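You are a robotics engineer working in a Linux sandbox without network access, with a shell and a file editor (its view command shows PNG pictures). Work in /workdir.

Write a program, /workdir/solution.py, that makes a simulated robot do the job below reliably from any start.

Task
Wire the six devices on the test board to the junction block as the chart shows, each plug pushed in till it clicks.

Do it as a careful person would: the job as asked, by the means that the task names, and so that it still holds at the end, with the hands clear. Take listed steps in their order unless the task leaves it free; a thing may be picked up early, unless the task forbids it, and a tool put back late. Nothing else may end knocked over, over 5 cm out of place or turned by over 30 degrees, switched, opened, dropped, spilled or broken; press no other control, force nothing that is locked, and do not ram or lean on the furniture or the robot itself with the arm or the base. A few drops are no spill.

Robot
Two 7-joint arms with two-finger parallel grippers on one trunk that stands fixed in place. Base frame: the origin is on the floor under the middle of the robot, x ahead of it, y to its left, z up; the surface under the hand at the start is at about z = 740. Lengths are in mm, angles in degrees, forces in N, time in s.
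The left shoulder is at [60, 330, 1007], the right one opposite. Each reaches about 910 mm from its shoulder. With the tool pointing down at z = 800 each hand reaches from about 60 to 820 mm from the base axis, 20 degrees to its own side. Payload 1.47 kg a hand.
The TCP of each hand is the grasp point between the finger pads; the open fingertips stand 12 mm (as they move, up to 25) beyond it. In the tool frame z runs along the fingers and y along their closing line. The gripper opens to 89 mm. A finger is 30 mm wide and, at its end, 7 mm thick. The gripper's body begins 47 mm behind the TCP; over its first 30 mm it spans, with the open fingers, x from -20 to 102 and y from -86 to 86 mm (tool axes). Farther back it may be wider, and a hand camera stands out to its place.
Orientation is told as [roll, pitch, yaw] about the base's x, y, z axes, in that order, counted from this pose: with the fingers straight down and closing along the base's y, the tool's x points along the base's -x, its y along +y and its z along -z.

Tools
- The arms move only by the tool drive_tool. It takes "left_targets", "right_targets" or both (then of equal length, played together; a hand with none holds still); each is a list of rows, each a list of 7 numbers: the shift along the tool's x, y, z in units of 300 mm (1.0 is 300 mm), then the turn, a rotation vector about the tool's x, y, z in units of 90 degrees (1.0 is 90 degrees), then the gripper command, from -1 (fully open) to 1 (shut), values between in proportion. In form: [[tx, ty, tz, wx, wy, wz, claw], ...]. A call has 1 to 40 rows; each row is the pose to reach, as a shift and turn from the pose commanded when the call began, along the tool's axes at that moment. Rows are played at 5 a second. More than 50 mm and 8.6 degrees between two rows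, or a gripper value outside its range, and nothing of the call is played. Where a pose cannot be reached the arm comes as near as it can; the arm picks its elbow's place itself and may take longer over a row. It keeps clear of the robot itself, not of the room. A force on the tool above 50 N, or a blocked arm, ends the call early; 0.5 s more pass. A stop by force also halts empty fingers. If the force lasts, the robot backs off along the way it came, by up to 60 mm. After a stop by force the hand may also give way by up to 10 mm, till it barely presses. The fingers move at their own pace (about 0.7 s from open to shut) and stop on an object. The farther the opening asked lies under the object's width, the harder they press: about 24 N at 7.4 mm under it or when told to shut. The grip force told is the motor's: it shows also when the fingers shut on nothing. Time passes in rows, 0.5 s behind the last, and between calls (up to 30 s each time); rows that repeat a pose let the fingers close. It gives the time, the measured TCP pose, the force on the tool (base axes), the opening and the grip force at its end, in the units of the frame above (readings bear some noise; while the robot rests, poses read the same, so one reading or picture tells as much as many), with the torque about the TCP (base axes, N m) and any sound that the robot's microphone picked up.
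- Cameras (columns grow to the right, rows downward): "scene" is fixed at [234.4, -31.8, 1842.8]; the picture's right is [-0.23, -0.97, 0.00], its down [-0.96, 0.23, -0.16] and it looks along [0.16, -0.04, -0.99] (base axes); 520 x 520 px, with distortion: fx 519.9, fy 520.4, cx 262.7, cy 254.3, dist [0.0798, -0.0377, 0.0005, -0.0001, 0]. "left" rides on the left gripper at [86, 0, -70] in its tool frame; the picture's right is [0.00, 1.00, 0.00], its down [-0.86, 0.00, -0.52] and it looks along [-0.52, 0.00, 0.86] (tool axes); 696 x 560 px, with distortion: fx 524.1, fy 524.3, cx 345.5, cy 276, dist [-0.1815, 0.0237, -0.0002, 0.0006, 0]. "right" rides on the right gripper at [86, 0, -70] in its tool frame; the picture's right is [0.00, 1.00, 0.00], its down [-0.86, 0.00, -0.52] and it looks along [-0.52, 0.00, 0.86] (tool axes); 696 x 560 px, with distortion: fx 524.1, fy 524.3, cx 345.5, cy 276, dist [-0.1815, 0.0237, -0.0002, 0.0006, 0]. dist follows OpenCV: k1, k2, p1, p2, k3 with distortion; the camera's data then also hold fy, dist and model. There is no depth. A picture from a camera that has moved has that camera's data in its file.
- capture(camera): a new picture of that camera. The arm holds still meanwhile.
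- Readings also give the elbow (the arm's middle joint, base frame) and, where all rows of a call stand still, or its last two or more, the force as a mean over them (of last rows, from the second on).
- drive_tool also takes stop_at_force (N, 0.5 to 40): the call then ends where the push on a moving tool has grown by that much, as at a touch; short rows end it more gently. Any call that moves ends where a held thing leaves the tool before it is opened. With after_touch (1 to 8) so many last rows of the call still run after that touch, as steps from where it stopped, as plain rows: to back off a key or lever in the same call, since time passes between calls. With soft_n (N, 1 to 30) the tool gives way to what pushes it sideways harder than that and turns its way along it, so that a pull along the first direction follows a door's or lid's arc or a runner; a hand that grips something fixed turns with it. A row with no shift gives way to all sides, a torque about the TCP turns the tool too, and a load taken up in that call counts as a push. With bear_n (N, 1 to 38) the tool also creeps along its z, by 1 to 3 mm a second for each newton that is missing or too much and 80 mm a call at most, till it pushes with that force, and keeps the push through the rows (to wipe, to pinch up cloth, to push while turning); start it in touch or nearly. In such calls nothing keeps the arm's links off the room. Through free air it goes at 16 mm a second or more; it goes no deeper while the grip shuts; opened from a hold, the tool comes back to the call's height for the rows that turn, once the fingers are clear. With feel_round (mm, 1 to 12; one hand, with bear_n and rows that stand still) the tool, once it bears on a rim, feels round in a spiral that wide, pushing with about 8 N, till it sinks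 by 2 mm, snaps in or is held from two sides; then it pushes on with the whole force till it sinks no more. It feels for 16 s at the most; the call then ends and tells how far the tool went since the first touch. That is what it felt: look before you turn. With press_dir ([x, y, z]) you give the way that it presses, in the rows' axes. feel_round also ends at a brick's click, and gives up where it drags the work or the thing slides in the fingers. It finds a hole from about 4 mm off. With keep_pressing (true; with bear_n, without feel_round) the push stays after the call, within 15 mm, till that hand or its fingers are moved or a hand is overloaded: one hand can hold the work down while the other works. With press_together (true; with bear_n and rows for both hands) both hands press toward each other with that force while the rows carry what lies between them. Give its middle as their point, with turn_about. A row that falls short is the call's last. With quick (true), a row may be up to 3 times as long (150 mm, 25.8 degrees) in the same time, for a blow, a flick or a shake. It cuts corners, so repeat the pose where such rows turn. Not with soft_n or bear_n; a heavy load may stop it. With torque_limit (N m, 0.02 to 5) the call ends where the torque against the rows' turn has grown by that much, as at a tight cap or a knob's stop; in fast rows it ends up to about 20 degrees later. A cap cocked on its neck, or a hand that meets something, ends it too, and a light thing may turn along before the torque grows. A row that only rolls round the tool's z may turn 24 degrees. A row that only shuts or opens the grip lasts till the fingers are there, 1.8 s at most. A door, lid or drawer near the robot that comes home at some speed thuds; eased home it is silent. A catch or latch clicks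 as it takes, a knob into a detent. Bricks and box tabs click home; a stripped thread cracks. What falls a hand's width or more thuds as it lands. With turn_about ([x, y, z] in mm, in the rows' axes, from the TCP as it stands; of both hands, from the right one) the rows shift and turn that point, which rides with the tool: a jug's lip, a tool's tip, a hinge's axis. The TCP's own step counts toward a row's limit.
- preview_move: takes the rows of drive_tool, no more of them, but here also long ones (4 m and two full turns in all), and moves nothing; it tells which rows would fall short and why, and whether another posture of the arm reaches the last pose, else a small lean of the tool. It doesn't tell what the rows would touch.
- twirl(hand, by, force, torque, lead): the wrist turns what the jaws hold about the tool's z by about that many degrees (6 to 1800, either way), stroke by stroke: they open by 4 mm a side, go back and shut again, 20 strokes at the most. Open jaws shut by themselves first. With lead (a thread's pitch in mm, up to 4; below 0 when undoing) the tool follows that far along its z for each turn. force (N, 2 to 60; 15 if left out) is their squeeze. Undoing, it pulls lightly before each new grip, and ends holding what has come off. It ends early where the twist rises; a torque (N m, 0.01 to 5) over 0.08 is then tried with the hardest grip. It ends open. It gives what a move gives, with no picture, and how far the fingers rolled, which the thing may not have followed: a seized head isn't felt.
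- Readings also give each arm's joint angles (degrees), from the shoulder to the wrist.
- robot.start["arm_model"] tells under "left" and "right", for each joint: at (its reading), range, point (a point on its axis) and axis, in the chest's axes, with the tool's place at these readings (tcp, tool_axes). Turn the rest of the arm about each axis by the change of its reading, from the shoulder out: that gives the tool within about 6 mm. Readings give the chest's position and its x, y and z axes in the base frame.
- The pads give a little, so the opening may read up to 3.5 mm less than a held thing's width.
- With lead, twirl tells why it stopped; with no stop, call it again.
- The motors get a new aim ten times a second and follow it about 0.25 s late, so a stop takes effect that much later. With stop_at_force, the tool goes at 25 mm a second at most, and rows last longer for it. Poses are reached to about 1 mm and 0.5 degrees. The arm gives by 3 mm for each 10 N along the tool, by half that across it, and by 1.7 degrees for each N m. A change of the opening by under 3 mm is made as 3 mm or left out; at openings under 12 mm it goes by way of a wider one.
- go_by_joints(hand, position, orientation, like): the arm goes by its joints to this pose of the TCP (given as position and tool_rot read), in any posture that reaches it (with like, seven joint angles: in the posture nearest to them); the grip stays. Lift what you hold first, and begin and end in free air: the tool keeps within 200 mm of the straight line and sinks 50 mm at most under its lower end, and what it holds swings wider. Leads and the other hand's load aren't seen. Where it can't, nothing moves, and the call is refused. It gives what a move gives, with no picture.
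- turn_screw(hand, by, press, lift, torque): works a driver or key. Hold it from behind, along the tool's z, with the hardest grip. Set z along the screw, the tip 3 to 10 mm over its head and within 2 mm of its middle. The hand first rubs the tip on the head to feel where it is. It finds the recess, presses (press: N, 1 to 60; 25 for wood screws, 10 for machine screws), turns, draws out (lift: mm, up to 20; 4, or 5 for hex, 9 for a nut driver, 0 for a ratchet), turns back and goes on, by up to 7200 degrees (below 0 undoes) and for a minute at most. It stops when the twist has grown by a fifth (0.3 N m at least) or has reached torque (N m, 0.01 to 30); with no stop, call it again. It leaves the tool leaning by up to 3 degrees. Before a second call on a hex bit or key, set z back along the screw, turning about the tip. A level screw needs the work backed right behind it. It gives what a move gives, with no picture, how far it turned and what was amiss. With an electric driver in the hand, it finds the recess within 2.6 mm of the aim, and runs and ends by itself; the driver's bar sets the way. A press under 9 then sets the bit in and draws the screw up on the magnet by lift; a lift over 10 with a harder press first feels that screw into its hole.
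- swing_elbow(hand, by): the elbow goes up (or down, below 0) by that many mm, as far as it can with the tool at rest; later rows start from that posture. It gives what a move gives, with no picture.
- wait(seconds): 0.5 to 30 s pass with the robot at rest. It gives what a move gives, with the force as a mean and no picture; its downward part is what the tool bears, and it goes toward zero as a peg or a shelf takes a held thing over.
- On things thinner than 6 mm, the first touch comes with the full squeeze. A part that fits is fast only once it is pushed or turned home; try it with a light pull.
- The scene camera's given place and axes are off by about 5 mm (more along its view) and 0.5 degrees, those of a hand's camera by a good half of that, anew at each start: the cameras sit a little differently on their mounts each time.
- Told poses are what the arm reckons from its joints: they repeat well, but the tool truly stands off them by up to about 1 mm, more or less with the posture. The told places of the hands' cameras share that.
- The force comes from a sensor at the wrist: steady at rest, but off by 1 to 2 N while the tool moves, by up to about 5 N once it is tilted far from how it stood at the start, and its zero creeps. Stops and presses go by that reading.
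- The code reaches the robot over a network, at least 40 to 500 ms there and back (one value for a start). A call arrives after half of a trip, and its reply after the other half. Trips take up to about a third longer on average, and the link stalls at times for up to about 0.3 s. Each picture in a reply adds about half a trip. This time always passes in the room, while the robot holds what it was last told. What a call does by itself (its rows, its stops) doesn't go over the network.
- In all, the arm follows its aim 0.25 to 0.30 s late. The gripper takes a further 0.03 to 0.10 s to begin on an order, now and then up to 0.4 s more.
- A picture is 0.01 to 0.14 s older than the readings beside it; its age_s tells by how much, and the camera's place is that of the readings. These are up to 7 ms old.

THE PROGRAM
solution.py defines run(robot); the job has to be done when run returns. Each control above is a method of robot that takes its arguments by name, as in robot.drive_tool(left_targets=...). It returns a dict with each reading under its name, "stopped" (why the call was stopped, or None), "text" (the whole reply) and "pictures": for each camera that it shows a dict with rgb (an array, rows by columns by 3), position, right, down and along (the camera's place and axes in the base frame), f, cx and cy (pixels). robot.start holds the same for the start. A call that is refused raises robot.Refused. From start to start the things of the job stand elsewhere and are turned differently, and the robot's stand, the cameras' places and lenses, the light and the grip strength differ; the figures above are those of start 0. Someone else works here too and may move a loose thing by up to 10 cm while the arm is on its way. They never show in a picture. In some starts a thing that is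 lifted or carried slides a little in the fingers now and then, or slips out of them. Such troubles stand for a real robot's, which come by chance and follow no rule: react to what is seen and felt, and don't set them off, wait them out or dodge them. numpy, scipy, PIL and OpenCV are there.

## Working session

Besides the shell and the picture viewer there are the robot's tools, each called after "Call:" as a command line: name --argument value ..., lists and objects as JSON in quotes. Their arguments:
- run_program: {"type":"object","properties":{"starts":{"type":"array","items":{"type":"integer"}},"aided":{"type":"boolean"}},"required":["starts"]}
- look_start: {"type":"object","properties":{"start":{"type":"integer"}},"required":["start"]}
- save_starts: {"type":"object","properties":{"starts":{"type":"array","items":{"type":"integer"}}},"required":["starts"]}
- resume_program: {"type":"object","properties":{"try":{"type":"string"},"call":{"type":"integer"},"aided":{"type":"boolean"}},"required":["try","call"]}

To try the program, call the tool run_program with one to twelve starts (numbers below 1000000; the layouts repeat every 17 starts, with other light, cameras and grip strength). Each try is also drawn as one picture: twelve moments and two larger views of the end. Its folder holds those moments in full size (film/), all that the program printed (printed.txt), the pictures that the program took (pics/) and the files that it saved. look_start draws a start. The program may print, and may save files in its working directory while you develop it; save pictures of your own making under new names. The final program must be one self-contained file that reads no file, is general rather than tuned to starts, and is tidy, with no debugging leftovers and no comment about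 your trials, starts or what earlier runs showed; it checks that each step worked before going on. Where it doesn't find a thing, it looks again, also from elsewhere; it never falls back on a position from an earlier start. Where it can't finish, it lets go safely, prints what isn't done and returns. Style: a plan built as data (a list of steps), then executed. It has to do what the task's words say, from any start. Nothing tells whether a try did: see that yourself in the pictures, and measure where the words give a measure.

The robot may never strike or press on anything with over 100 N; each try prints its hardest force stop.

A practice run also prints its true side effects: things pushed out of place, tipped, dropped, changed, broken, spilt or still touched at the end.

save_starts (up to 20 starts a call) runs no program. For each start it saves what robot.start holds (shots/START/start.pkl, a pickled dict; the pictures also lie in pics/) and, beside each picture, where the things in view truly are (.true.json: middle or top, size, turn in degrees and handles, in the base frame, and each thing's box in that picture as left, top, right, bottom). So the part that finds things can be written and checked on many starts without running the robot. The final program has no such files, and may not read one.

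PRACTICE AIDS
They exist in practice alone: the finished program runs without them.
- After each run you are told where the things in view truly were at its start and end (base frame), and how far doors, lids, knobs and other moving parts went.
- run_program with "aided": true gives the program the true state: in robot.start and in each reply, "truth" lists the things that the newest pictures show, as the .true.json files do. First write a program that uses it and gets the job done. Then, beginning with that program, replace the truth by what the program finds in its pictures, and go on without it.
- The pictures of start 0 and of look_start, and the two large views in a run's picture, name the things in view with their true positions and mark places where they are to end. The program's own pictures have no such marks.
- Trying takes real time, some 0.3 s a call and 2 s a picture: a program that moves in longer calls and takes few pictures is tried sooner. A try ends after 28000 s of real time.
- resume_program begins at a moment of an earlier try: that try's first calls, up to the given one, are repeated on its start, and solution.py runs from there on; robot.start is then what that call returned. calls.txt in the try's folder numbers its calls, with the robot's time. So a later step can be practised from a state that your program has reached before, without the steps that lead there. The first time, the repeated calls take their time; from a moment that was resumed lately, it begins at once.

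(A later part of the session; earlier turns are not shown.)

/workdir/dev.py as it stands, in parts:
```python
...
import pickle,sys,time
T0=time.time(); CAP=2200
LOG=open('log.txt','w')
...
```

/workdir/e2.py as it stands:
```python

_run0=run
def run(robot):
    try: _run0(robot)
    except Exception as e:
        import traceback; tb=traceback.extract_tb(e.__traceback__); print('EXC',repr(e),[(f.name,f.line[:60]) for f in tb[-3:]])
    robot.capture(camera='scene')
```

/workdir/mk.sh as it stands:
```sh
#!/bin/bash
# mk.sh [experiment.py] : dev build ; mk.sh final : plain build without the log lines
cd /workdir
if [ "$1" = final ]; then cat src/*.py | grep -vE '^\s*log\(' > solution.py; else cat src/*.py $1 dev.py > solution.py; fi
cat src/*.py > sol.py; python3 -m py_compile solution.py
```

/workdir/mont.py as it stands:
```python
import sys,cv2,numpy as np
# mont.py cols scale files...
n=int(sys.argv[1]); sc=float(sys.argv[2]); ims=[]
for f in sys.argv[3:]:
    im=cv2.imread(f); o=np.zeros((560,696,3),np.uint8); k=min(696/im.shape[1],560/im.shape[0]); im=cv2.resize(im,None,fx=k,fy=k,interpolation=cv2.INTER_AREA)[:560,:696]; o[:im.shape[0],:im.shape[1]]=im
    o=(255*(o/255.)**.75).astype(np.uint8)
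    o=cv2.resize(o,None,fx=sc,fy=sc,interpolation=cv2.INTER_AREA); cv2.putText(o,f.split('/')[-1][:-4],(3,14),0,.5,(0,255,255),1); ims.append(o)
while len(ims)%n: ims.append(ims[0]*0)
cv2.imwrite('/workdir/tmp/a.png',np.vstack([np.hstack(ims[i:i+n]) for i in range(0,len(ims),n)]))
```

Call:
run_program --starts '[56,58,50,51,52,53,54,55,57,59]'

```text
start 56: the program ran to its end; ended at 897 s after 457 calls; force stops 0; side effects: none; picture: runs/023_start56/film.png
truly, at the start (base frame, mm): yellow lead middle [393.0, 139.0, 743.0]; yellow plug middle [325.0, 255.0, 747.0], turned 22.0 degrees; yellow plug middle [365.0, 270.0, 747.0], turned -159.0 degrees; grey lead middle [379.0, -128.0, 743.0]; grey plug middle [344.0, 1.0, 747.0], turned -174.0 degrees; grey plug middle [386.0, 6.0, 747.0], turned -175.0 degrees; grey lead middle [321.0, -420.0, 743.0]; grey plug middle [331.0, -286.0, 747.0], turned 166.0 degrees; grey plug middle [372.0, -296.0, 747.0], turned 166.0 degrees; yellow lead middle [509.0, 146.0, 750.0]; yellow plug middle [459.0, 256.0, 747.0], turned -147.0 degrees; yellow plug middle [494.0, 280.0, 748.0], turned -142.0 degrees; grey lead middle [451.0, -180.0, 745.0]; grey plug middle [443.0, -67.0, 747.0], turned -173.0 degrees; grey plug middle [485.0, -62.0, 747.0], turned -173.0 degrees; grey lead middle [411.0, -404.0, 743.0]
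truly, at the end (base frame, mm): yellow lead middle [566.0, 103.0, 824.0]; yellow plug middle [560.0, 190.0, 809.0], turned 36.0 degrees; yellow plug middle [568.0, -49.0, 795.0], turned -33.0 degrees; grey lead middle [636.0, 39.0, 834.0]; grey plug middle [568.0, -15.0, 795.0], turned 27.0 degrees; grey plug middle [560.0, 50.0, 809.0], turned -121.0 degrees; grey lead middle [613.0, -274.0, 857.0]; grey plug middle [568.0, -151.0, 795.0], turned 80.0 degrees; grey plug middle [559.0, -389.0, 800.0], turned -35.0 degrees; yellow lead middle [618.0, -158.0, 870.0]; yellow plug middle [568.0, -83.0, 795.0], turned 9.0 degrees; yellow plug middle [559.0, -249.0, 801.0], turned 139.0 degrees; grey lead middle [613.0, -1.0, 871.0]; grey plug middle [560.0, 115.0, 805.0], turned 41.0 degrees; grey plug middle [568.0, -117.0, 795.0], turned 66.0 degrees; grey lead middle [634.0, -263.0, 867.0]
All six devices are wired.

start 58: the program ran to its end; ended at 933 s after 454 calls; force stops 0; side effects: none; picture: runs/023_start58/film.png
truly, at the start (base frame, mm): yellow lead middle [260.0, 183.0, 727.0]; yellow plug middle [351.0, 275.0, 747.0], turned -39.0 degrees; grey lead middle [286.0, -241.0, 740.0]; grey plug middle [316.0, -110.0, 747.0], turned -22.0 degrees; grey plug middle [354.0, -126.0, 747.0], turned -22.0 degrees; grey lead middle [341.0, -485.0, 743.0]; grey plug middle [338.0, -351.0, 747.0], turned 172.0 degrees; grey plug middle [379.0, -357.0, 747.0], turned 171.0 degrees; yellow lead middle [471.0, 63.0, 743.0]; yellow plug middle [415.0, 172.0, 747.0], turned 38.0 degrees; yellow plug middle [448.0, 197.0, 747.0], turned -143.0 degrees; grey lead middle [429.0, -189.0, 743.0]; grey plug middle [440.0, -55.0, 747.0],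 turned 166.0 degrees; grey plug middle [481.0, -65.0, 747.0], turned 164.0 degrees; grey lead middle [482.0, -527.0, 743.0]; grey plug middle [441.0, -399.0, 747.0], turned -171.0 degrees
truly, at the end (base frame, mm): yellow lead middle [621.0, -214.0, 873.0]; yellow plug middle [568.0, -133.0, 795.0], turned 66.0 degrees; yellow plug middle [559.0, -300.0, 801.0], turned -106.0 degrees; grey lead middle [608.0, -46.0, 873.0]; grey plug middle [560.0, 65.0, 805.0], turned 46.0 degrees; grey plug middle [567.0, -167.0, 795.0], turned -33.0 degrees; grey lead middle [601.0, -319.0, 855.0]; grey plug middle [568.0, -201.0, 795.0], turned 80.0 degrees; grey plug middle [560.0, -440.0, 799.0], turned -34.0 degrees; yellow lead middle [626.0, 24.0, 844.0]; yellow plug middle [560.0, 140.0, 809.0], turned 42.0 degrees; yellow plug middle [568.0, -99.0, 795.0], turned -2.0 degrees; grey lead middle [646.0, -22.0, 836.0]; grey plug middle [568.0, -65.0, 795.0], turned 10.0 degrees; grey plug middle [560.0, 0.0, 809.0], turned -16.0 degrees; grey lead middle [628.0, -312.0, 874.0]
wire the gate switch: the right hand did not arrive (stopped in row 5 (right hand): the held thing left the tool; the commanded pose is now the measured one)
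All six devices are wired.

start 50: the program ran to its end; ended at 892 s after 469 calls; force stops 0; side effects: none; picture: runs/023_start50/film.png
truly, at the start (base frame, mm): yellow lead middle [399.0, 135.0, 743.0]; yellow plug middle [382.0, 248.0, 747.0], turned -15.0 degrees; yellow plug middle [423.0, 237.0, 747.0], turned 164.0 degrees; grey lead middle [436.0, -78.0, 743.0]; grey plug middle [379.0, 44.0, 747.0], turned -164.0 degrees; grey plug middle [419.0, 55.0, 748.0], turned 28.0 degrees; grey lead middle [427.0, -346.0, 743.0]; grey plug middle [366.0, -227.0, 747.0], turned -162.0 degrees; grey plug middle [406.0, -214.0, 747.0], turned -163.0 degrees; yellow lead middle [503.0, 247.0, 743.0]; yellow plug middle [458.0, 370.0, 747.0], turned 18.0 degrees; yellow plug middle [498.0, 383.0, 747.0], turned -162.0 degrees; grey lead middle [534.0, -160.0, 749.0]; grey plug middle [502.0, -38.0, 747.0], turned -160.0 degrees; grey plug middle [541.0, -24.0, 747.0], turned -160.0 degrees; grey lead middle [532.0, -376.0, 743.0]
truly, at the end (base frame, mm): yellow lead middle [621.0, -142.0, 833.0]; yellow plug middle [617.0, -33.0, 795.0], turned -9.0 degrees; yellow plug middle [609.0, -199.0, 801.0], turned -25.0 degrees; grey lead middle [687.0, -206.0, 836.0]; grey plug middle [618.0, -135.0, 795.0], turned 119.0 degrees; grey plug middle [609.0, -264.0, 799.0], turned -38.0 degrees; grey lead middle [669.0, -223.0, 811.0]; grey plug middle [610.0, -340.0, 799.0], turned 104.0 degrees; grey plug middle [618.0, -101.0, 795.0], turned -33.0 degrees; yellow lead middle [657.0, 125.0, 871.0]; yellow plug middle [609.0, 240.0, 810.0], turned 38.0 degrees; yellow plug middle [618.0, 1.0, 795.0], turned -62.0 degrees; grey lead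 middle [684.0, 67.0, 816.0]; grey plug middle [617.0, 35.0, 795.0], turned 10.0 degrees; grey plug middle [610.0, 100.0, 809.0], turned 44.0 degrees; grey lead middle [663.0, 51.0, 858.0]
wire the signal lamp: the grey plug is not where it should be
All six devices are wired.

start 51: the program ran to its end; ended at 966 s after 500 calls; force stops 0; side effects: none; picture: runs/023_start51/film.png
truly, at the start (base frame, mm): yellow lead middle [425.0, 205.0, 744.0]; yellow plug middle [433.0, 335.0, 747.0], turned -10.0 degrees; yellow plug middle [475.0, 327.0, 747.0], turned 170.0 degrees; grey lead middle [343.0, -214.0, 744.0]; grey plug middle [319.0, -84.0, 747.0], turned 8.0 degrees; grey plug middle [344.0, -81.0, 747.0], turned 4.0 degrees; grey lead middle [357.0, -508.0, 743.0]; grey plug middle [343.0, -374.0, 747.0], turned 176.0 degrees; grey plug middle [385.0, -377.0, 747.0], turned 176.0 degrees; yellow lead middle [367.0, 134.0, 743.0]; yellow plug middle [417.0, 259.0, 747.0], turned -26.0 degrees; yellow plug middle [453.0, 237.0, 747.0], turned 148.0 degrees; grey lead middle [399.0, -210.0, 744.0]; grey plug middle [456.0, -89.0, 747.0], turned -29.0 degrees; grey plug middle [484.0, -107.0, 747.0], turned -34.0 degrees; grey lead middle [498.0, -522.0, 743.0]
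truly, at the end (base frame, mm): yellow lead middle [630.0, 19.0, 821.0]; yellow plug middle [568.0, -99.0, 795.0], turned 29.0 degrees; yellow plug middle [559.0, 140.0, 809.0], turned -51.0 degrees; grey lead middle [600.0, -46.0, 883.0]; grey plug middle [567.0, -167.0, 795.0], turned 67.0 degrees; grey plug middle [560.0, 65.0, 805.0], turned -140.0 degrees; grey lead middle [558.0, -355.0, 804.0]; grey plug middle [568.0, -201.0, 795.0], turned 89.0 degrees; grey plug middle [560.0, -440.0, 800.0], turned -24.0 degrees; yellow lead middle [567.0, -201.0, 863.0]; yellow plug middle [560.0, -299.0, 801.0], turned 5.0 degrees; yellow plug middle [567.0, -133.0, 796.0], turned -155.0 degrees; grey lead middle [639.0, -25.0, 825.0]; grey plug middle [567.0, -65.0, 795.0], turned 32.0 degrees; grey plug middle [560.0, 0.0, 809.0], turned -131.0 degrees; grey lead middle [624.0, -303.0, 861.0]
wire the gate switch: the plug did not click into the gate switch
wire the light barrier: the fingers did not come down on the table
All six devices are wired.

start 52: the program ran to its end; ended at 952 s after 431 calls; force stops 0; side effects: none; picture: runs/023_start52/film.png
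truly, at the start (base frame, mm): yellow lead middle [379.0, 338.0, 743.0]; yellow plug middle [322.0, 459.0, 747.0], turned 17.0 degrees; yellow plug middle [362.0, 471.0, 747.0], turned -164.0 degrees; grey lead middle [296.0, -19.0, 743.0]; grey plug middle [294.0, 115.0, 747.0], turned 172.0 degrees; grey plug middle [335.0, 109.0, 747.0], turned 170.0 degrees; grey lead middle [317.0, -315.0, 743.0]; grey plug middle [300.0, -182.0, 747.0], turned 178.0 degrees; grey plug middle [342.0, -183.0, 747.0], turned 177.0 degrees; yellow lead middle [449.0, 339.0, 745.0]; yellow plug middle [452.0, 433.0, 747.0], turned 40.0 degrees; yellow plug middle [485.0, 458.0, 747.0], turned -143.0 degrees; grey lead middle [381.0, -81.0, 744.0]; grey plug middle [373.0, 27.0, 747.0], turned 146.0 degrees; grey plug middle [408.0, 4.0, 747.0], turned -33.0 degrees; grey lead middle [430.0, -298.0, 743.0]
truly, at the end (base frame, mm): yellow lead middle [560.0, 175.0, 869.0]; yellow plug middle [510.0, 290.0, 810.0], turned 34.0 degrees; yellow plug middle [518.0, 51.0, 795.0], turned -24.0 degrees; grey lead middle [591.0, 135.0, 830.0]; grey plug middle [517.0, 85.0, 795.0], turned 26.0 degrees; grey plug middle [510.0, 150.0, 809.0], turned -74.0 degrees; grey lead middle [551.0, -175.0, 880.0]; grey plug middle [518.0, -51.0, 795.0], turned 81.0 degrees; grey plug middle [510.0, -290.0, 800.0], turned -37.0 degrees; yellow lead middle [498.0, -39.0, 803.0]; yellow plug middle [510.0, -150.0, 801.0], turned 157.0 degrees; yellow plug middle [518.0, 17.0, 795.0], turned 17.0 degrees; grey lead middle [563.0, -140.0, 839.0]; grey plug middle [518.0, -85.0, 795.0], turned 0.0 degrees; grey plug middle [509.0, -215.0, 799.0], turned -33.0 degrees; grey lead middle [536.0, 104.0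, 888.0]
All six devices are wired.

start 53: the program ran to its end; ended at 855 s after 462 calls; force stops 0; side effects: none; picture: runs/023_start53/film.png
truly, at the start (base frame, mm): yellow lead middle [383.0, 189.0, 743.0]; yellow plug middle [389.0, 323.0, 747.0], turned 163.0 degrees; yellow plug middle [430.0, 314.0, 747.0], turned 168.0 degrees; grey lead middle [291.0, -202.0, 741.0]; grey plug middle [320.0, -70.0, 747.0], turned -22.0 degrees; grey plug middle [359.0, -86.0, 747.0], turned -22.0 degrees; grey lead middle [368.0, -491.0, 743.0]; grey plug middle [338.0, -361.0, 747.0], turned -176.0 degrees; grey plug middle [380.0, -358.0, 747.0], turned -177.0 degrees; yellow lead middle [385.0, 47.0, 743.0]; yellow plug middle [429.0, 173.0, 747.0], turned 158.0 degrees; yellow plug middle [464.0, 155.0, 747.0], turned 151.0 degrees; grey lead middle [382.0, -166.0, 743.0]; grey plug middle [418.0, -37.0, 747.0], turned 155.0 degrees; grey plug middle [456.0, -54.0, 747.0], turned 153.0 degrees; grey lead middle [430.0, -515.0, 743.0]
truly, at the end (base frame, mm): yellow lead middle [603.0, 21.0, 876.0]; yellow plug middle [559.0, 140.0, 810.0], turned 36.0 degrees; yellow plug middle [569.0, -99.0, 795.0], turned -77.0 degrees; grey lead middle [606.0, -39.0, 886.0]; grey plug middle [560.0, 65.0, 805.0], turned 44.0 degrees; grey plug middle [568.0, -167.0, 795.0], turned -30.0 degrees; grey lead middle [634.0, -306.0, 831.0]; grey plug middle [559.0, -364.0, 799.0], turned 111.0 degrees; grey plug middle [568.0, -235.0, 795.0], turned -15.0 degrees; yellow lead middle [613.0, -244.0, 866.0]; yellow plug middle [568.0, -133.0, 795.0], turned 51.0 degrees; yellow plug middle [559.0, -300.0, 801.0], turned -38.0 degrees; grey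 lead middle [575.0, 35.0, 836.0]; grey plug middle [560.0, 0.0, 809.0], turned 32.0 degrees; grey plug middle [567.0, -65.0, 795.0], turned -152.0 degrees; grey lead middle [618.0, -322.0, 866.0]
wire the tag scanner: the grey plug is not where it should be
All six devices are wired.

start 54: the program ran to its end; ended at 997 s after 439 calls; force stops 0; side effects: none; picture: runs/023_start54/film.png
truly, at the start (base frame, mm): yellow lead middle [298.0, 178.0, 742.0]; yellow plug middle [333.0, 307.0, 747.0], turned -25.0 degrees; yellow plug middle [371.0, 290.0, 747.0], turned -25.0 degrees; grey lead middle [354.0, -113.0, 744.0]; grey plug middle [346.0, 16.0, 747.0], turned -11.0 degrees; grey plug middle [388.0, 21.0, 748.0], turned -174.0 degrees; grey lead middle [326.0, -375.0, 743.0]; grey plug middle [355.0, -243.0, 747.0], turned 158.0 degrees; grey plug middle [394.0, -259.0, 747.0], turned 157.0 degrees; yellow lead middle [472.0, 319.0, 743.0]; yellow plug middle [542.0, 396.0, 747.0], turned -12.0 degrees; yellow plug middle [583.0, 388.0, 747.0], turned 167.0 degrees; grey lead middle [388.0, 10.0, 743.0]; grey plug middle [406.0, 142.0, 747.0], turned 163.0 degrees; grey plug middle [446.0, 131.0, 747.0], turned 163.0 degrees; grey lead middle [481.0, -301.0, 743.0]
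truly, at the end (base frame, mm): yellow lead middle [604.0, 173.0, 871.0]; yellow plug middle [560.0, 290.0, 809.0], turned 45.0 degrees; yellow plug middle [568.0, 51.0, 795.0], turned -55.0 degrees; grey lead middle [610.0, 111.0, 876.0]; grey plug middle [560.0, 215.0, 806.0], turned 44.0 degrees; grey plug middle [567.0, -17.0, 795.0], turned -29.0 degrees; grey lead middle [611.0, -173.0, 863.0]; grey plug middle [568.0, -51.0, 795.0], turned 78.0 degrees; grey plug middle [560.0, -290.0, 799.0], turned -22.0 degrees; yellow lead middle [564.0, -91.0, 802.0]; yellow plug middle [568.0, 16.0, 795.0], turned 11.0 degrees; yellow plug middle [561.0, -150.0, 801.0], turned 138.0 degrees; grey lead middle [631.0, 150.0, 855.0]; grey plug middle [560.0, 150.0, 809.0], turned 25.0 degrees; grey plug middle [567.0, 85.0, 795.0], turned -128.0 degrees; grey lead middle [618.0, -157.0, 885.0]
All six devices are wired.

start 55: the program ran to its end; ended at 1898 s after 1050 calls; force stops 0; side effects: none; picture: runs/023_start55/film.png
truly, at the start (base frame, mm): yellow lead middle [441.0, 249.0, 743.0]; yellow plug middle [398.0, 376.0, 747.0], turned 10.0 degrees; yellow plug middle [440.0, 383.0, 747.0], turned -171.0 degrees; grey lead middle [457.0, -12.0, 743.0]; grey plug middle [371.0, 91.0, 747.0], turned -149.0 degrees; grey plug middle [407.0, 113.0, 747.0], turned -150.0 degrees; grey lead middle [430.0, -320.0, 746.0]; grey plug middle [388.0, -194.0, 747.0], turned -161.0 degrees; grey plug middle [412.0, -190.0, 748.0], turned -156.0 degrees; yellow lead middle [540.0, 374.0, 743.0]; yellow plug middle [597.0, 475.0, 747.0], turned -13.0 degrees; yellow plug middle [638.0, 465.0, 747.0], turned 166.0 degrees; grey lead middle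 [511.0, -58.0, 745.0]; grey plug middle [501.0, 66.0, 747.0], turned -179.0 degrees; grey plug middle [543.0, 66.0, 747.0], turned 180.0 degrees; grey lead middle [461.0, -291.0, 745.0]
truly, at the end (base frame, mm): yellow lead middle [669.0, 227.0, 845.0]; yellow plug middle [610.0, 340.0, 809.0], turned 36.0 degrees; yellow plug middle [618.0, 101.0, 795.0], turned -23.0 degrees; grey lead middle [688.0, -120.0, 825.0]; grey plug middle [610.0, -165.0, 799.0], turned -17.0 degrees; grey plug middle [617.0, -34.0, 796.0], turned -30.0 degrees; grey lead middle [587.0, -83.0, 805.0]; grey plug middle [468.0, -143.0, 747.0], turned -73.0 degrees; grey plug middle [618.0, 33.0, 795.0], turned 144.0 degrees; yellow lead middle [673.0, -9.0, 863.0]; yellow plug middle [619.0, 68.0, 795.0], turned 9.0 degrees; yellow plug middle [610.0, -100.0, 801.0], turned 164.0 degrees; grey lead middle [690.0, 176.0, 856.0]; grey plug middle [618.0, 135.0, 795.0], turned 30.0 degrees; grey plug middle [610.0, 200.0, 809.0], turned -75.0 degrees; grey lead middle [579.0, -141.0, 801.0]
wire the vacuum switch: the grey plug is not where it should be
wire the light barrier: the left hand did not arrive (out of reach)
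wire the light barrier: the left hand did not arrive (out of reach)
wire the light barrier: the left hand did not arrive (out of reach)
wire the light barrier: the grey plug does not lie free
wire the light barrier: the grey plug does not lie free
wire the light barrier: the grey plug does not lie free
wire the light barrier: the fingers did not close on a plug
wire the light barrier: the fingers did not close on a plug
wire the light barrier: the fingers did not close on a plug
wire the light barrier: the grey plug does not lie free
wire the light barrier: the grey plug does not lie free
wire the light barrier: the grey plug does not lie free
Not plugged in: light barrier.

start 57: the program ran to its end; ended at 6309 s after 3585 calls; force stops 1, the hardest at 50 N; side effects: tb yellow0 a on the floor; tb yellow0 b on the floor; picture: runs/023_start57/film.png
truly, at the start (base frame, mm): yellow lead middle [251.0, 175.0, 743.0]; yellow plug middle [272.0, 307.0, 747.0], turned -19.0 degrees; yellow plug middle [312.0, 294.0, 747.0], turned -19.0 degrees; grey lead middle [324.0, -135.0, 743.0]; grey plug middle [286.0, -7.0, 747.0], turned -172.0 degrees; grey plug middle [327.0, -1.0, 747.0], turned -174.0 degrees; grey lead middle [346.0, -336.0, 743.0]; grey plug middle [290.0, -215.0, 747.0], turned -164.0 degrees; grey plug middle [330.0, -203.0, 747.0], turned -165.0 degrees; yellow lead middle [424.0, 237.0, 743.0]; yellow plug middle [404.0, 345.0, 747.0], turned 32.0 degrees; yellow plug middle [405.0, 371.0, 747.0], turned 51.0 degrees; grey lead middle [404.0, -80.0, 743.0]; grey plug middle [406.0, 51.0, 747.0], turned 177.0 degrees; grey plug middle [447.0, 49.0, 747.0], turned -1.0 degrees; grey lead middle [420.0, -320.0, 744.0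]
truly, at the end (base frame, mm): yellow lead middle [287.0, 39.0, 17.0]; yellow plug middle [294.0, 196.0, 8.0], turned -55.0 degrees; grey lead middle [417.0, -152.0, 761.0]; grey plug middle [565.0, -86.0, 759.0], turned -123.0 degrees; grey plug middle [332.0, -87.0, 753.0], turned 139.0 degrees; grey lead middle [289.0, -137.0, 769.0]; grey plug middle [345.0, -166.0, 747.0], turned -112.0 degrees; grey plug middle [305.0, -69.0, 747.0], turned -144.0 degrees; yellow lead middle [401.0, 62.0, 775.0]; yellow plug middle [519.0, -16.0, 798.0], turned 37.0 degrees; yellow plug middle [223.0, 110.0, 706.0], turned 126.0 degrees; grey lead middle [441.0, 48.0, 773.0]; grey plug middle [332.0, 153.0, 748.0], turned -138.0 degrees; grey plug middle [518.0, -51.0, 797.0], turned -96.0 degrees; grey lead middle [435.0, -146.0, 757.0]; grey plug middle [406.0, -252.0, 748.0], turned 102.0 degrees
e plug did not click into the signal lamp
wire the signal lamp: the grey plug is not where it should be
wire the emergency stop: the left hand did not arrive (stopped in row 5 (left hand): the held thing left the tool; the commanded pose is now the measured one)
wire the emergency stop: the left hand did not arrive (stopped in row 7 (left hand): the held thing left the tool; the commanded pose is now the measured one)
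wire the emergency stop: the left hand did not arrive (stopped in row 17 (left hand): the held thing left the tool; the commanded pose is now the measured one)
wire the emergency stop: the fingers did not come down on the table
wire the emergency stop: the fingers did not come down on the table
wire the emergency stop: the fingers did not come down on the table
wire the vacuum switch: the plug did not click into the port 6
wire the vacuum switch: the plug did not click into the vacuum switch
wire the vacuum switch: the plug did not click into the vacuum switch
wire the vacuum switch: the plug did not click into the port 6
wire the vacuum switch: the plug did not click into the port 6
wire the vacuum switch: the plug did not click into the port 6
wire the gate switch: the fingers do not get round the plug in the port 3
wire the gate switch: the fingers do not get round the plug in the port 3
wire the gate switch: the fingers do not get round the plug in the port 3
wire the gate switch: the fingers do not get round the plug in the port 3
wire the gate switch: the fingers do not get round the plug in the port 3
wire the gate switch: the fingers do not get round the plug in the port 3
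wire the tag scanner: the fingers did not close on a plug
wire the tag scanner: the fingers did not close on a plug
wire the tag scanner: the fingers did not close on a plug
wire the tag scanner: the fingers did not close on a plug
wire the tag scanner: the fingers did not close on a plug
wire the tag scanner: the fingers did not close on a plug
wire the light barrier: the fingers did not come down on the table
wire the light barrier: the fingers did not come down on the table
wire the light barrier: the fingers did not come down on the table
wire the light barrier: the plug did not click into the light barrier
wire the light barrier: the plug did not click into the light barrier
wire the light barrier: the grey plug does not lie free
Not plugged in: emergency stop, light barrier, tag scanner, gate switch, vacuum switch, signal lamp, port 1, port 2, port 5, port 6.

start 59: the program ran to its end; ended at 1047 s after 489 calls; force stops 0; side effects: none; picture: runs/023_start59/film.png
truly, at the start (base frame, mm): yellow lead middle [328.0, 125.0, 743.0]; yellow plug middle [298.0, 255.0, 747.0], turned 5.0 degrees; yellow plug middle [340.0, 258.0, 747.0], turned -176.0 degrees; grey lead middle [319.0, -161.0, 743.0]; grey plug middle [283.0, -32.0, 747.0], turned -173.0 degrees; grey plug middle [324.0, -27.0, 747.0], turned -175.0 degrees; grey lead middle [293.0, -456.0, 743.0]; grey plug middle [295.0, -322.0, 747.0], turned 170.0 degrees; grey plug middle [336.0, -329.0, 747.0], turned 169.0 degrees; yellow lead middle [432.0, 23.0, 743.0]; yellow plug middle [393.0, 138.0, 747.0], turned 33.0 degrees; yellow plug middle [429.0, 160.0, 747.0], turned -149.0 degrees; grey lead middle [383.0, -255.0, 743.0]; grey plug middle [400.0, -120.0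, 747.0], turned 154.0 degrees; grey plug middle [437.0, -138.0, 747.0], turned 133.0 degrees; grey lead middle [386.0, -518.0, 743.0]
truly, at the end (base frame, mm): yellow lead middle [558.0, 25.0, 840.0]; yellow plug middle [518.0, -99.0, 795.0], turned 77.0 degrees; yellow plug middle [510.0, 139.0, 809.0], turned 18.0 degrees; grey lead middle [525.0, -295.0, 817.0]; grey plug middle [518.0, -201.0, 795.0], turned 13.0 degrees; grey plug middle [510.0, -440.0, 800.0], turned 164.0 degrees; grey lead middle [593.0, -28.0, 858.0]; grey plug middle [510.0, 0.0, 809.0], turned -156.0 degrees; grey plug middle [519.0, -65.0, 796.0], turned -15.0 degrees; yellow lead middle [573.0, -206.0, 871.0]; yellow plug middle [518.0, -133.0, 795.0], turned 26.0 degrees; yellow plug middle [511.0, -300.0, 802.0], turned 169.0 degrees; grey lead middle [587.0, -303.0, 857.0]; grey plug middle [518.0, -235.0, 795.0], turned 11.0 degrees; grey plug middle [510.0, -365.0, 800.0], turned -9.0 degrees; grey lead middle [559.0, -47.0, 874.0]
wire the signal lamp: the grey plug is not where it should be
All six devices are wired.
```

```bash
cd /workdir; ls runs/023_start57 | head; ls runs/023_start57/pics | head -30 | tr '\n' ' '; ls runs/023_start57/pics | wc -l; head -30 runs/023_start57/printed.txt | cut -c1-140; sed -n 1,6p runs/023_start57/calls.txt | cut -c1-260
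```

```text
calls.txt
film
film.png
pics
printed.txt
solution.py
000_left.json 000_left.png 000_right.json 000_right.png 000_scene.json 000_scene.png 004_right.json 004_right.png 006_right.json 006_right.png 010_right.json 010_right.png 013_right.json 013_right.png 015_right.json 015_right.png 017_right.json 017_right.png 024_left.json 024_left.png 027_left.json 027_left.png 029_left.json 029_left.png 031_left.json 031_left.png 035_left.json 035_left.png 038_left.json 038_left.png 918
wire the signal lamp: the plug did not click into the signal lamp
wire the signal lamp: the plug did not click into the signal lamp
wire the signal lamp: the plug did not click into the signal lamp
wire the signal lamp: the grey plug is not where it should be
wire the signal lamp: the plug did not click into the signal lamp
wire the signal lamp: the plug did not click into the signal lamp
wire the emergency stop: the plug did not click into the emergency stop
wire the emergency stop: the yellow plug does not lie free
wire the emergency stop: the plug did not click into the emergency stop
wire the emergency stop: the plug did not click into the emergency stop
wire the emergency stop: the plug did not click into the emergency stop
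wire the emergency stop: the plug did not click into the emergency stop
wire the vacuum switch: the plug did not click into the vacuum switch
wire the vacuum switch: the plug did not click into the vacuum switch
wire the vacuum switch: the grey plug is not where it should be
wire the vacuum switch: the plug did not click into the port 6
wire the vacuum switch: the plug did not click into the vacuum switch
wire the vacuum switch: the plug did not click into the vacuum switch
wire the gate switch: the right hand did not arrive (stopped in row 17 (right hand): the held thing left the tool; the commanded pose is now
wire the gate switch: the plug did not click into the gate switch
wire the gate switch: the plug did not click into the gate switch
wire the gate switch: the plug did not click into the gate switch
wire the gate switch: the yellow plug is not where it should be
wire the gate switch: the plug did not click into the gate switch
wire the tag scanner: the plug did not click into the tag scanner
wire the tag scanner: the plug did not click into the tag scanner
wire the tag scanner: the plug did not click into the tag scanner
wire the tag scanner: the plug did not click into the tag scanner
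wire the tag scanner: the plug did not click into the tag scanner
wire the tag scanner: the plug did not click into the tag scanner
1 3.4 s go_by_joints
2 8.1 s go_by_joints
3 8.1 s capture
4 10.3 s go_by_joints
5 10.4 s capture
6 13.4 s go_by_joints
```

View /workdir/runs/023_start57/film.png

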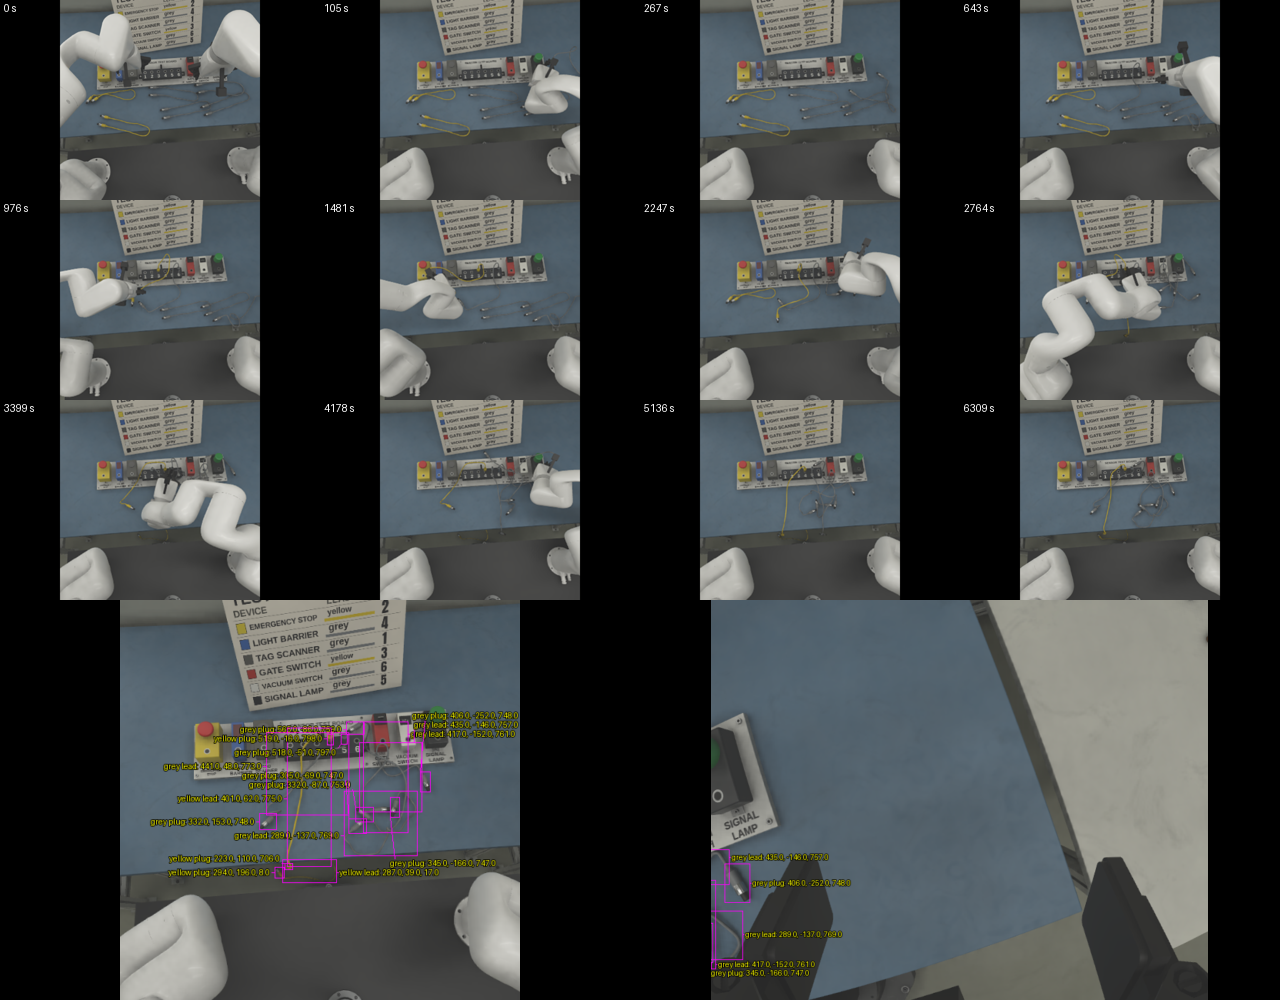

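```bash
cd /workdir; cp solution.py tmp/final_023.py; sed -i 's/CAP=2200/CAP=170/' dev.py; ./mk.sh e2.py; cat pu.py | head -20
```

```text
# push summary: pu.py runprefix [all]
import sys,glob,re
for d in sorted(glob.glob('runs/'+sys.argv[1]+'*')):
    print('==',d); cur=None; out=[]
    for l in open(d+'/log.txt'):
        if ' capture ' in l: c=l.split()[0]; 
        if l.startswith('HOLD'): cur=dict(c=c,hold=re.sub(' +',' ',l[5:-1]),push=[],snap=False); out.append(cur)
        if l.startswith('RING'): cur['ring']=re.sub(' +',' ',l[5:-1])
        if l.startswith('PUSH'): cur['push'].append([float(x) for x in re.findall(r'-?\d+\.?\d*',l)])
        if 'snap' in l and cur: cur['snap']=True
        if 'press<' in l: cur['hand']=l.split()[2]
    for o in out:
        if len(sys.argv)>2 or not o['snap'] or len(o['push'])>6:
            print(o['c'],o.get('hand'),o['hold'],o.get('ring'),'SNAP' if o['snap'] else '-',' | '.join('%.1f %.1f %.1f F%.0f %.0f %.0f'%tuple(p[2:]) for p in (o['push'] if len(o['push'])<4 else [o['push'][0],o['push'][2],o['push'][-1]])),len(o['push']))
    print(len(out),sum(o['snap'] for o in out))
```

Call:
run_program --starts '[57]' --aided true

```text
start 57: the program ran to its end; ended at 170 s after 96 calls; force stops 0; side effects: tb grey1 a is still touched; picture: runs/024_start57/film.png
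truly, at the start (base frame, mm): yellow lead middle [251.0, 175.0, 743.0]; yellow plug middle [272.0, 307.0, 747.0], turned -19.0 degrees; yellow plug middle [312.0, 294.0, 747.0], turned -19.0 degrees; grey lead middle [324.0, -135.0, 743.0]; grey plug middle [286.0, -7.0, 747.0], turned -172.0 degrees; grey plug middle [327.0, -1.0, 747.0], turned -174.0 degrees; grey lead middle [346.0, -336.0, 743.0]; grey plug middle [290.0, -215.0, 747.0], turned -164.0 degrees; grey plug middle [330.0, -203.0, 747.0], turned -165.0 degrees; yellow lead middle [424.0, 237.0, 743.0]; yellow plug middle [404.0, 345.0, 747.0], turned 32.0 degrees; yellow plug middle [405.0, 371.0, 747.0], turned 51.0 degrees; grey lead middle [404.0, -80.0, 743.0]; grey plug middle [406.0, 51.0, 747.0], turned 177.0 degrees; grey plug middle [447.0, 49.0, 747.0], turned -1.0 degrees; grey lead middle [420.0, -320.0, 744.0]
truly, at the end (base frame, mm): yellow lead middle [251.0, 175.0, 743.0]; grey lead middle [327.0, -125.0, 772.0]; grey plug middle [286.0, -5.0, 847.0], turned 22.0 degrees; grey plug middle [330.0, 2.0, 748.0], turned -162.0 degrees; grey lead middle [346.0, -328.0, 744.0]; grey plug middle [290.0, -215.0, 748.0], turned -164.0 degrees; grey plug middle [322.0, -190.0, 748.0], turned -82.0 degrees; yellow lead middle [424.0, 237.0, 743.0]; grey lead middle [404.0, -80.0, 743.0]; grey plug middle [406.0, 51.0, 747.0], turned 177.0 degrees; grey plug middle [447.0, 49.0, 747.0], turned -1.0 degrees; grey lead middle [335.0, -379.0, 751.0]; grey plug middle [265.0, -282.0, 751.0], turned -139.0 degrees; grey plug middle [419.0, -548.0, 748.0], turned -172.0 degrees
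wire the signal lamp: the plug did not click into the signal lamp
EXC RuntimeError('time cap') [('move', 'if self.play(self.path(waypoints, speed, ramp) + [waypoints['), ('play', 'self.reply = self.robot.drive_tool(**{f"{self.side}_targets"'), ('g', "if s.last['t']>CAP and not(name=='capture' and kw['camera']=")]
```

```bash
cd /workdir; grep -E "^(HOLD|RING|PUSH|TROUBLE)|press<|shut_on|push_home" runs/024_start57/log.txt | sed -E 's/ j \[[^]]*\]//' | cut -c1-150 | head -60; echo; grep -E "^(HOLD|RING|PUSH|TROUBLE)|shut_on" runs/022_start40/log.txt | sed -E 's/ j \[[^]]*\]//' | cut -c1-150 | head -9
```

```text
44 grip<shut_on R t77/121 [ 405.8 -204.7  769.6] [  0 -20  98] F [ 0.  -0.1 -0.4] w 14.8 
HOLD [-1.2  0.  -1. ] -0.79
RING signal lamp None
56 push_home<plug_in R t104/200 [ 487.4 -314.6  824.7] [  0  71 150] F [ 0.5 -1.1  0.6] w 14.8 
57 push_home<plug_in R t106/203 [ 489.6 -313.9  824.4] [  0  71 150] F [ 0.2 -0.9  0.9] w 14.8 
58 push_home<plug_in R t107/206 [ 489.8 -312.5  824.5] [  0  71 150] F [ 0.2 -1.   0.5] w 14.8 
59 push_home<plug_in R t109/210 [ 490.  -312.9  816.3] [  0  71 150] F [ 0.4 -0.7  1.3] w 14.8 
60 press<push_home R t110/213 [ 488.8 -311.6  811.7] [  1  70 150] F [ 0.3 -1.1  0.7] w 14.8 
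PUSH 7.0 0.0 [-1.8  0.5 -8.3] [ 0.1 -0.   0.2]
61 press<push_home R t111/215 [ 489.1 -311.8  809.8] [ -1  70 149] F [-1.1 -1.5  5.7] w 14.8 
PUSH 12.0 0.0 [ -1.4   0.8 -10.2] [-0.9 -1.1  5.2]
62 press<push_home R t112/218 [ 490.2 -312.   809.2] [ -2  71 148] F [-1.7 -2.6 14.2] w 14.8 
PUSH 16.0 0.0 [ -0.    1.2 -10.5] [-0.8 -2.3 13.7]
63 press<push_home R t114/220 [ 490.5 -312.3  808.8] [ -2  71 148] F [-0.6 -2.8 20.8] w 15.2 
PUSH 19.0 0.0 [  0.6   1.2 -10.8] [ 0.2 -2.  20.3]
64 press<push_home R t115/222 [ 490.6 -312.2  808.8] [ -2  71 148] F [-0.1 -2.8 20.6] w 15.2 
PUSH 20.5 0.0 [  0.6   1.3 -10.8] [ 0.6 -1.7 20.1]
65 press<push_home R t116/223 [ 490.7 -312.1  808.8] [ -2  71 147] F [ 0.7 -1.8 21.9] w 15.2 
PUSH 20.5 1.5 [  0.7   1.6 -10.8] [ 0.8 -0.4 21.4]
66 press<push_home R t117/225 [ 490.5 -312.   808.9] [ -2  71 147] F [ 3.  -3.2 19.1] w 15.2 
PUSH 20.5 -1.5 [  0.4   1.4 -10.7] [ 3.5 -0.5 18.6]
67 press<push_home R t118/227 [ 490.5 -312.   808.7] [ -2  71 147] F [-0.1 -2.1 24.1] w 15.2 
PUSH 21.0 3.0 [  0.6   1.5 -10.8] [ 0.3 -1.1 23.6]
68 press<push_home R t120/229 [ 490.4 -312.   808.8] [ -2  71 147] F [ 3.  -2.1 19.1] w 15.2 
PUSH 21.0 -3.0 [  0.4   1.5 -10.8] [ 3.   0.5 18.6]
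69 press<push_home R t121/230 [ 489.9 -311.9  807.8] [ -3  71 146] F [ 2.6 -3.9 24.8] w 15.2 
PUSH 24.0 0.0 [ -0.2   1.4 -11.9] [ 3.5 -1.3 24.3]
70 press<push_home R t122/232 [ 486.8 -314.2  809.5] [ -1  70 149] F [ 0.4 -0.6  0.5] w 15.2 
TROUBLE the plug did not click into the signal lamp
94 grip<shut_on L t168/326 [287.9 -19.6 769.6] [  0 -20  97] F [-0.2 -0.2 -0.3] w 14.8 

45 grip<shut_on L t86/113 [288.5 -18.9 769.1] [  0 -20  98] F [0.3 0.  0.5] w 14.8 
HOLD [-0.4  1.6 -1. ] -0.75
RING port 5 [ 0.3 -0.1  0. ]
PUSH 7.0 0.0 [-0.2 -0.2 -2.9] [-0.7  1.5  5.7]
PUSH 12.0 0.0 [-0.1 -0.4 -3.6] [1.1 0.4 9.6]
PUSH 16.0 0.0 [-0.2 -0.3 -5.3] [ 0.2  1.6 15.7]
PUSH 19.0 0.0 [-0.5 -0.6 -9. ] [ 1.3  1.  13.1]
74 grip<shut_on R t143/209 [317.4 104.7 769. ] [  0 -20 164] F [0.3 0.4 0. ] w 14.8 
HOLD [1.  0.4 1. ] -0.71
```

```bash
cd /workdir; export OMP_NUM_THREADS=1; grep capture runs/024_start57/log.txt | head -14 | tr '\n' ';'; cat off.py; python3 mont.py 2 0.9 runs/024_start57/c3.png runs/024_start57/c5.png
```

```text
3 find_board<carry_out capture right;5 find_board<carry_out capture right;8 calibrate<carry_out capture right;10 calibrate<carry_out capture right;12 calibrate<carry_out capture right;14 calibrate<carry_out capture right;19 calibrate<carry_out capture left;21 calibrate<carry_out capture left;23 calibrate<carry_out capture left;25 calibrate<carry_out capture left;28 read_chart<carry_out capture left;30 survey<begin capture left;32 survey<begin capture left;35 survey<begin capture right;import pickle,cv2,numpy as np,glob
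np.set_printoptions(suppress=True,precision=2,linewidth=200)
def load(run,n):
    p=pickle.load(open(f'/workdir/runs/{run}/c{n}.pkl','rb'))
    if 'pictures' in p: return list(p['pictures'].values())[0]
    p['rgb']=cv2.imread(f'/workdir/runs/{run}/c{n}.png')[...,::-1].copy(); return p
def caps(run): return sorted(int(f.split('/c')[-1][:-4]) for f in glob.glob(f'/workdir/runs/{run}/c*.pkl'))
def gam(im,g=.7): return (255*(np.clip(im,0,255)/255.)**g).astype(np.uint8)
def save(im,f='/workdir/tmp/a.png'): cv2.imwrite(f,np.ascontiguousarray(im[...,::-1]) if im.ndim==3 else im)
def calib(run):
    import sol,os
    f=f'/workdir/runs/{run}/calib.pk'
    if os.path.exists(f):
        m,o,y=pickle.load(open(f,'rb')); return m,sol.Board(o,y)
    ps=[load(run,c) for c in caps(run)[:14]]
    b=sol.find_board([sol.View([p for p in ps if p['who'].startswith('find_board')][-1])]); m={'scene':np.zeros(6)}
    for cam in('right','left'):
        m[cam],b=sol.fit_mount([p for p in ps if p['who'].startswith('calibrate') and p['cam']==cam],b)
    pickle.dump((m,b.origin,b.yaw),open(f,'wb')); return m,b
def view(run,c):
    import sol
    p=load(run,c); return sol.View(p,calib(run)[0][p['cam']],p['reading'].get(p['cam']+'_width',89))
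```

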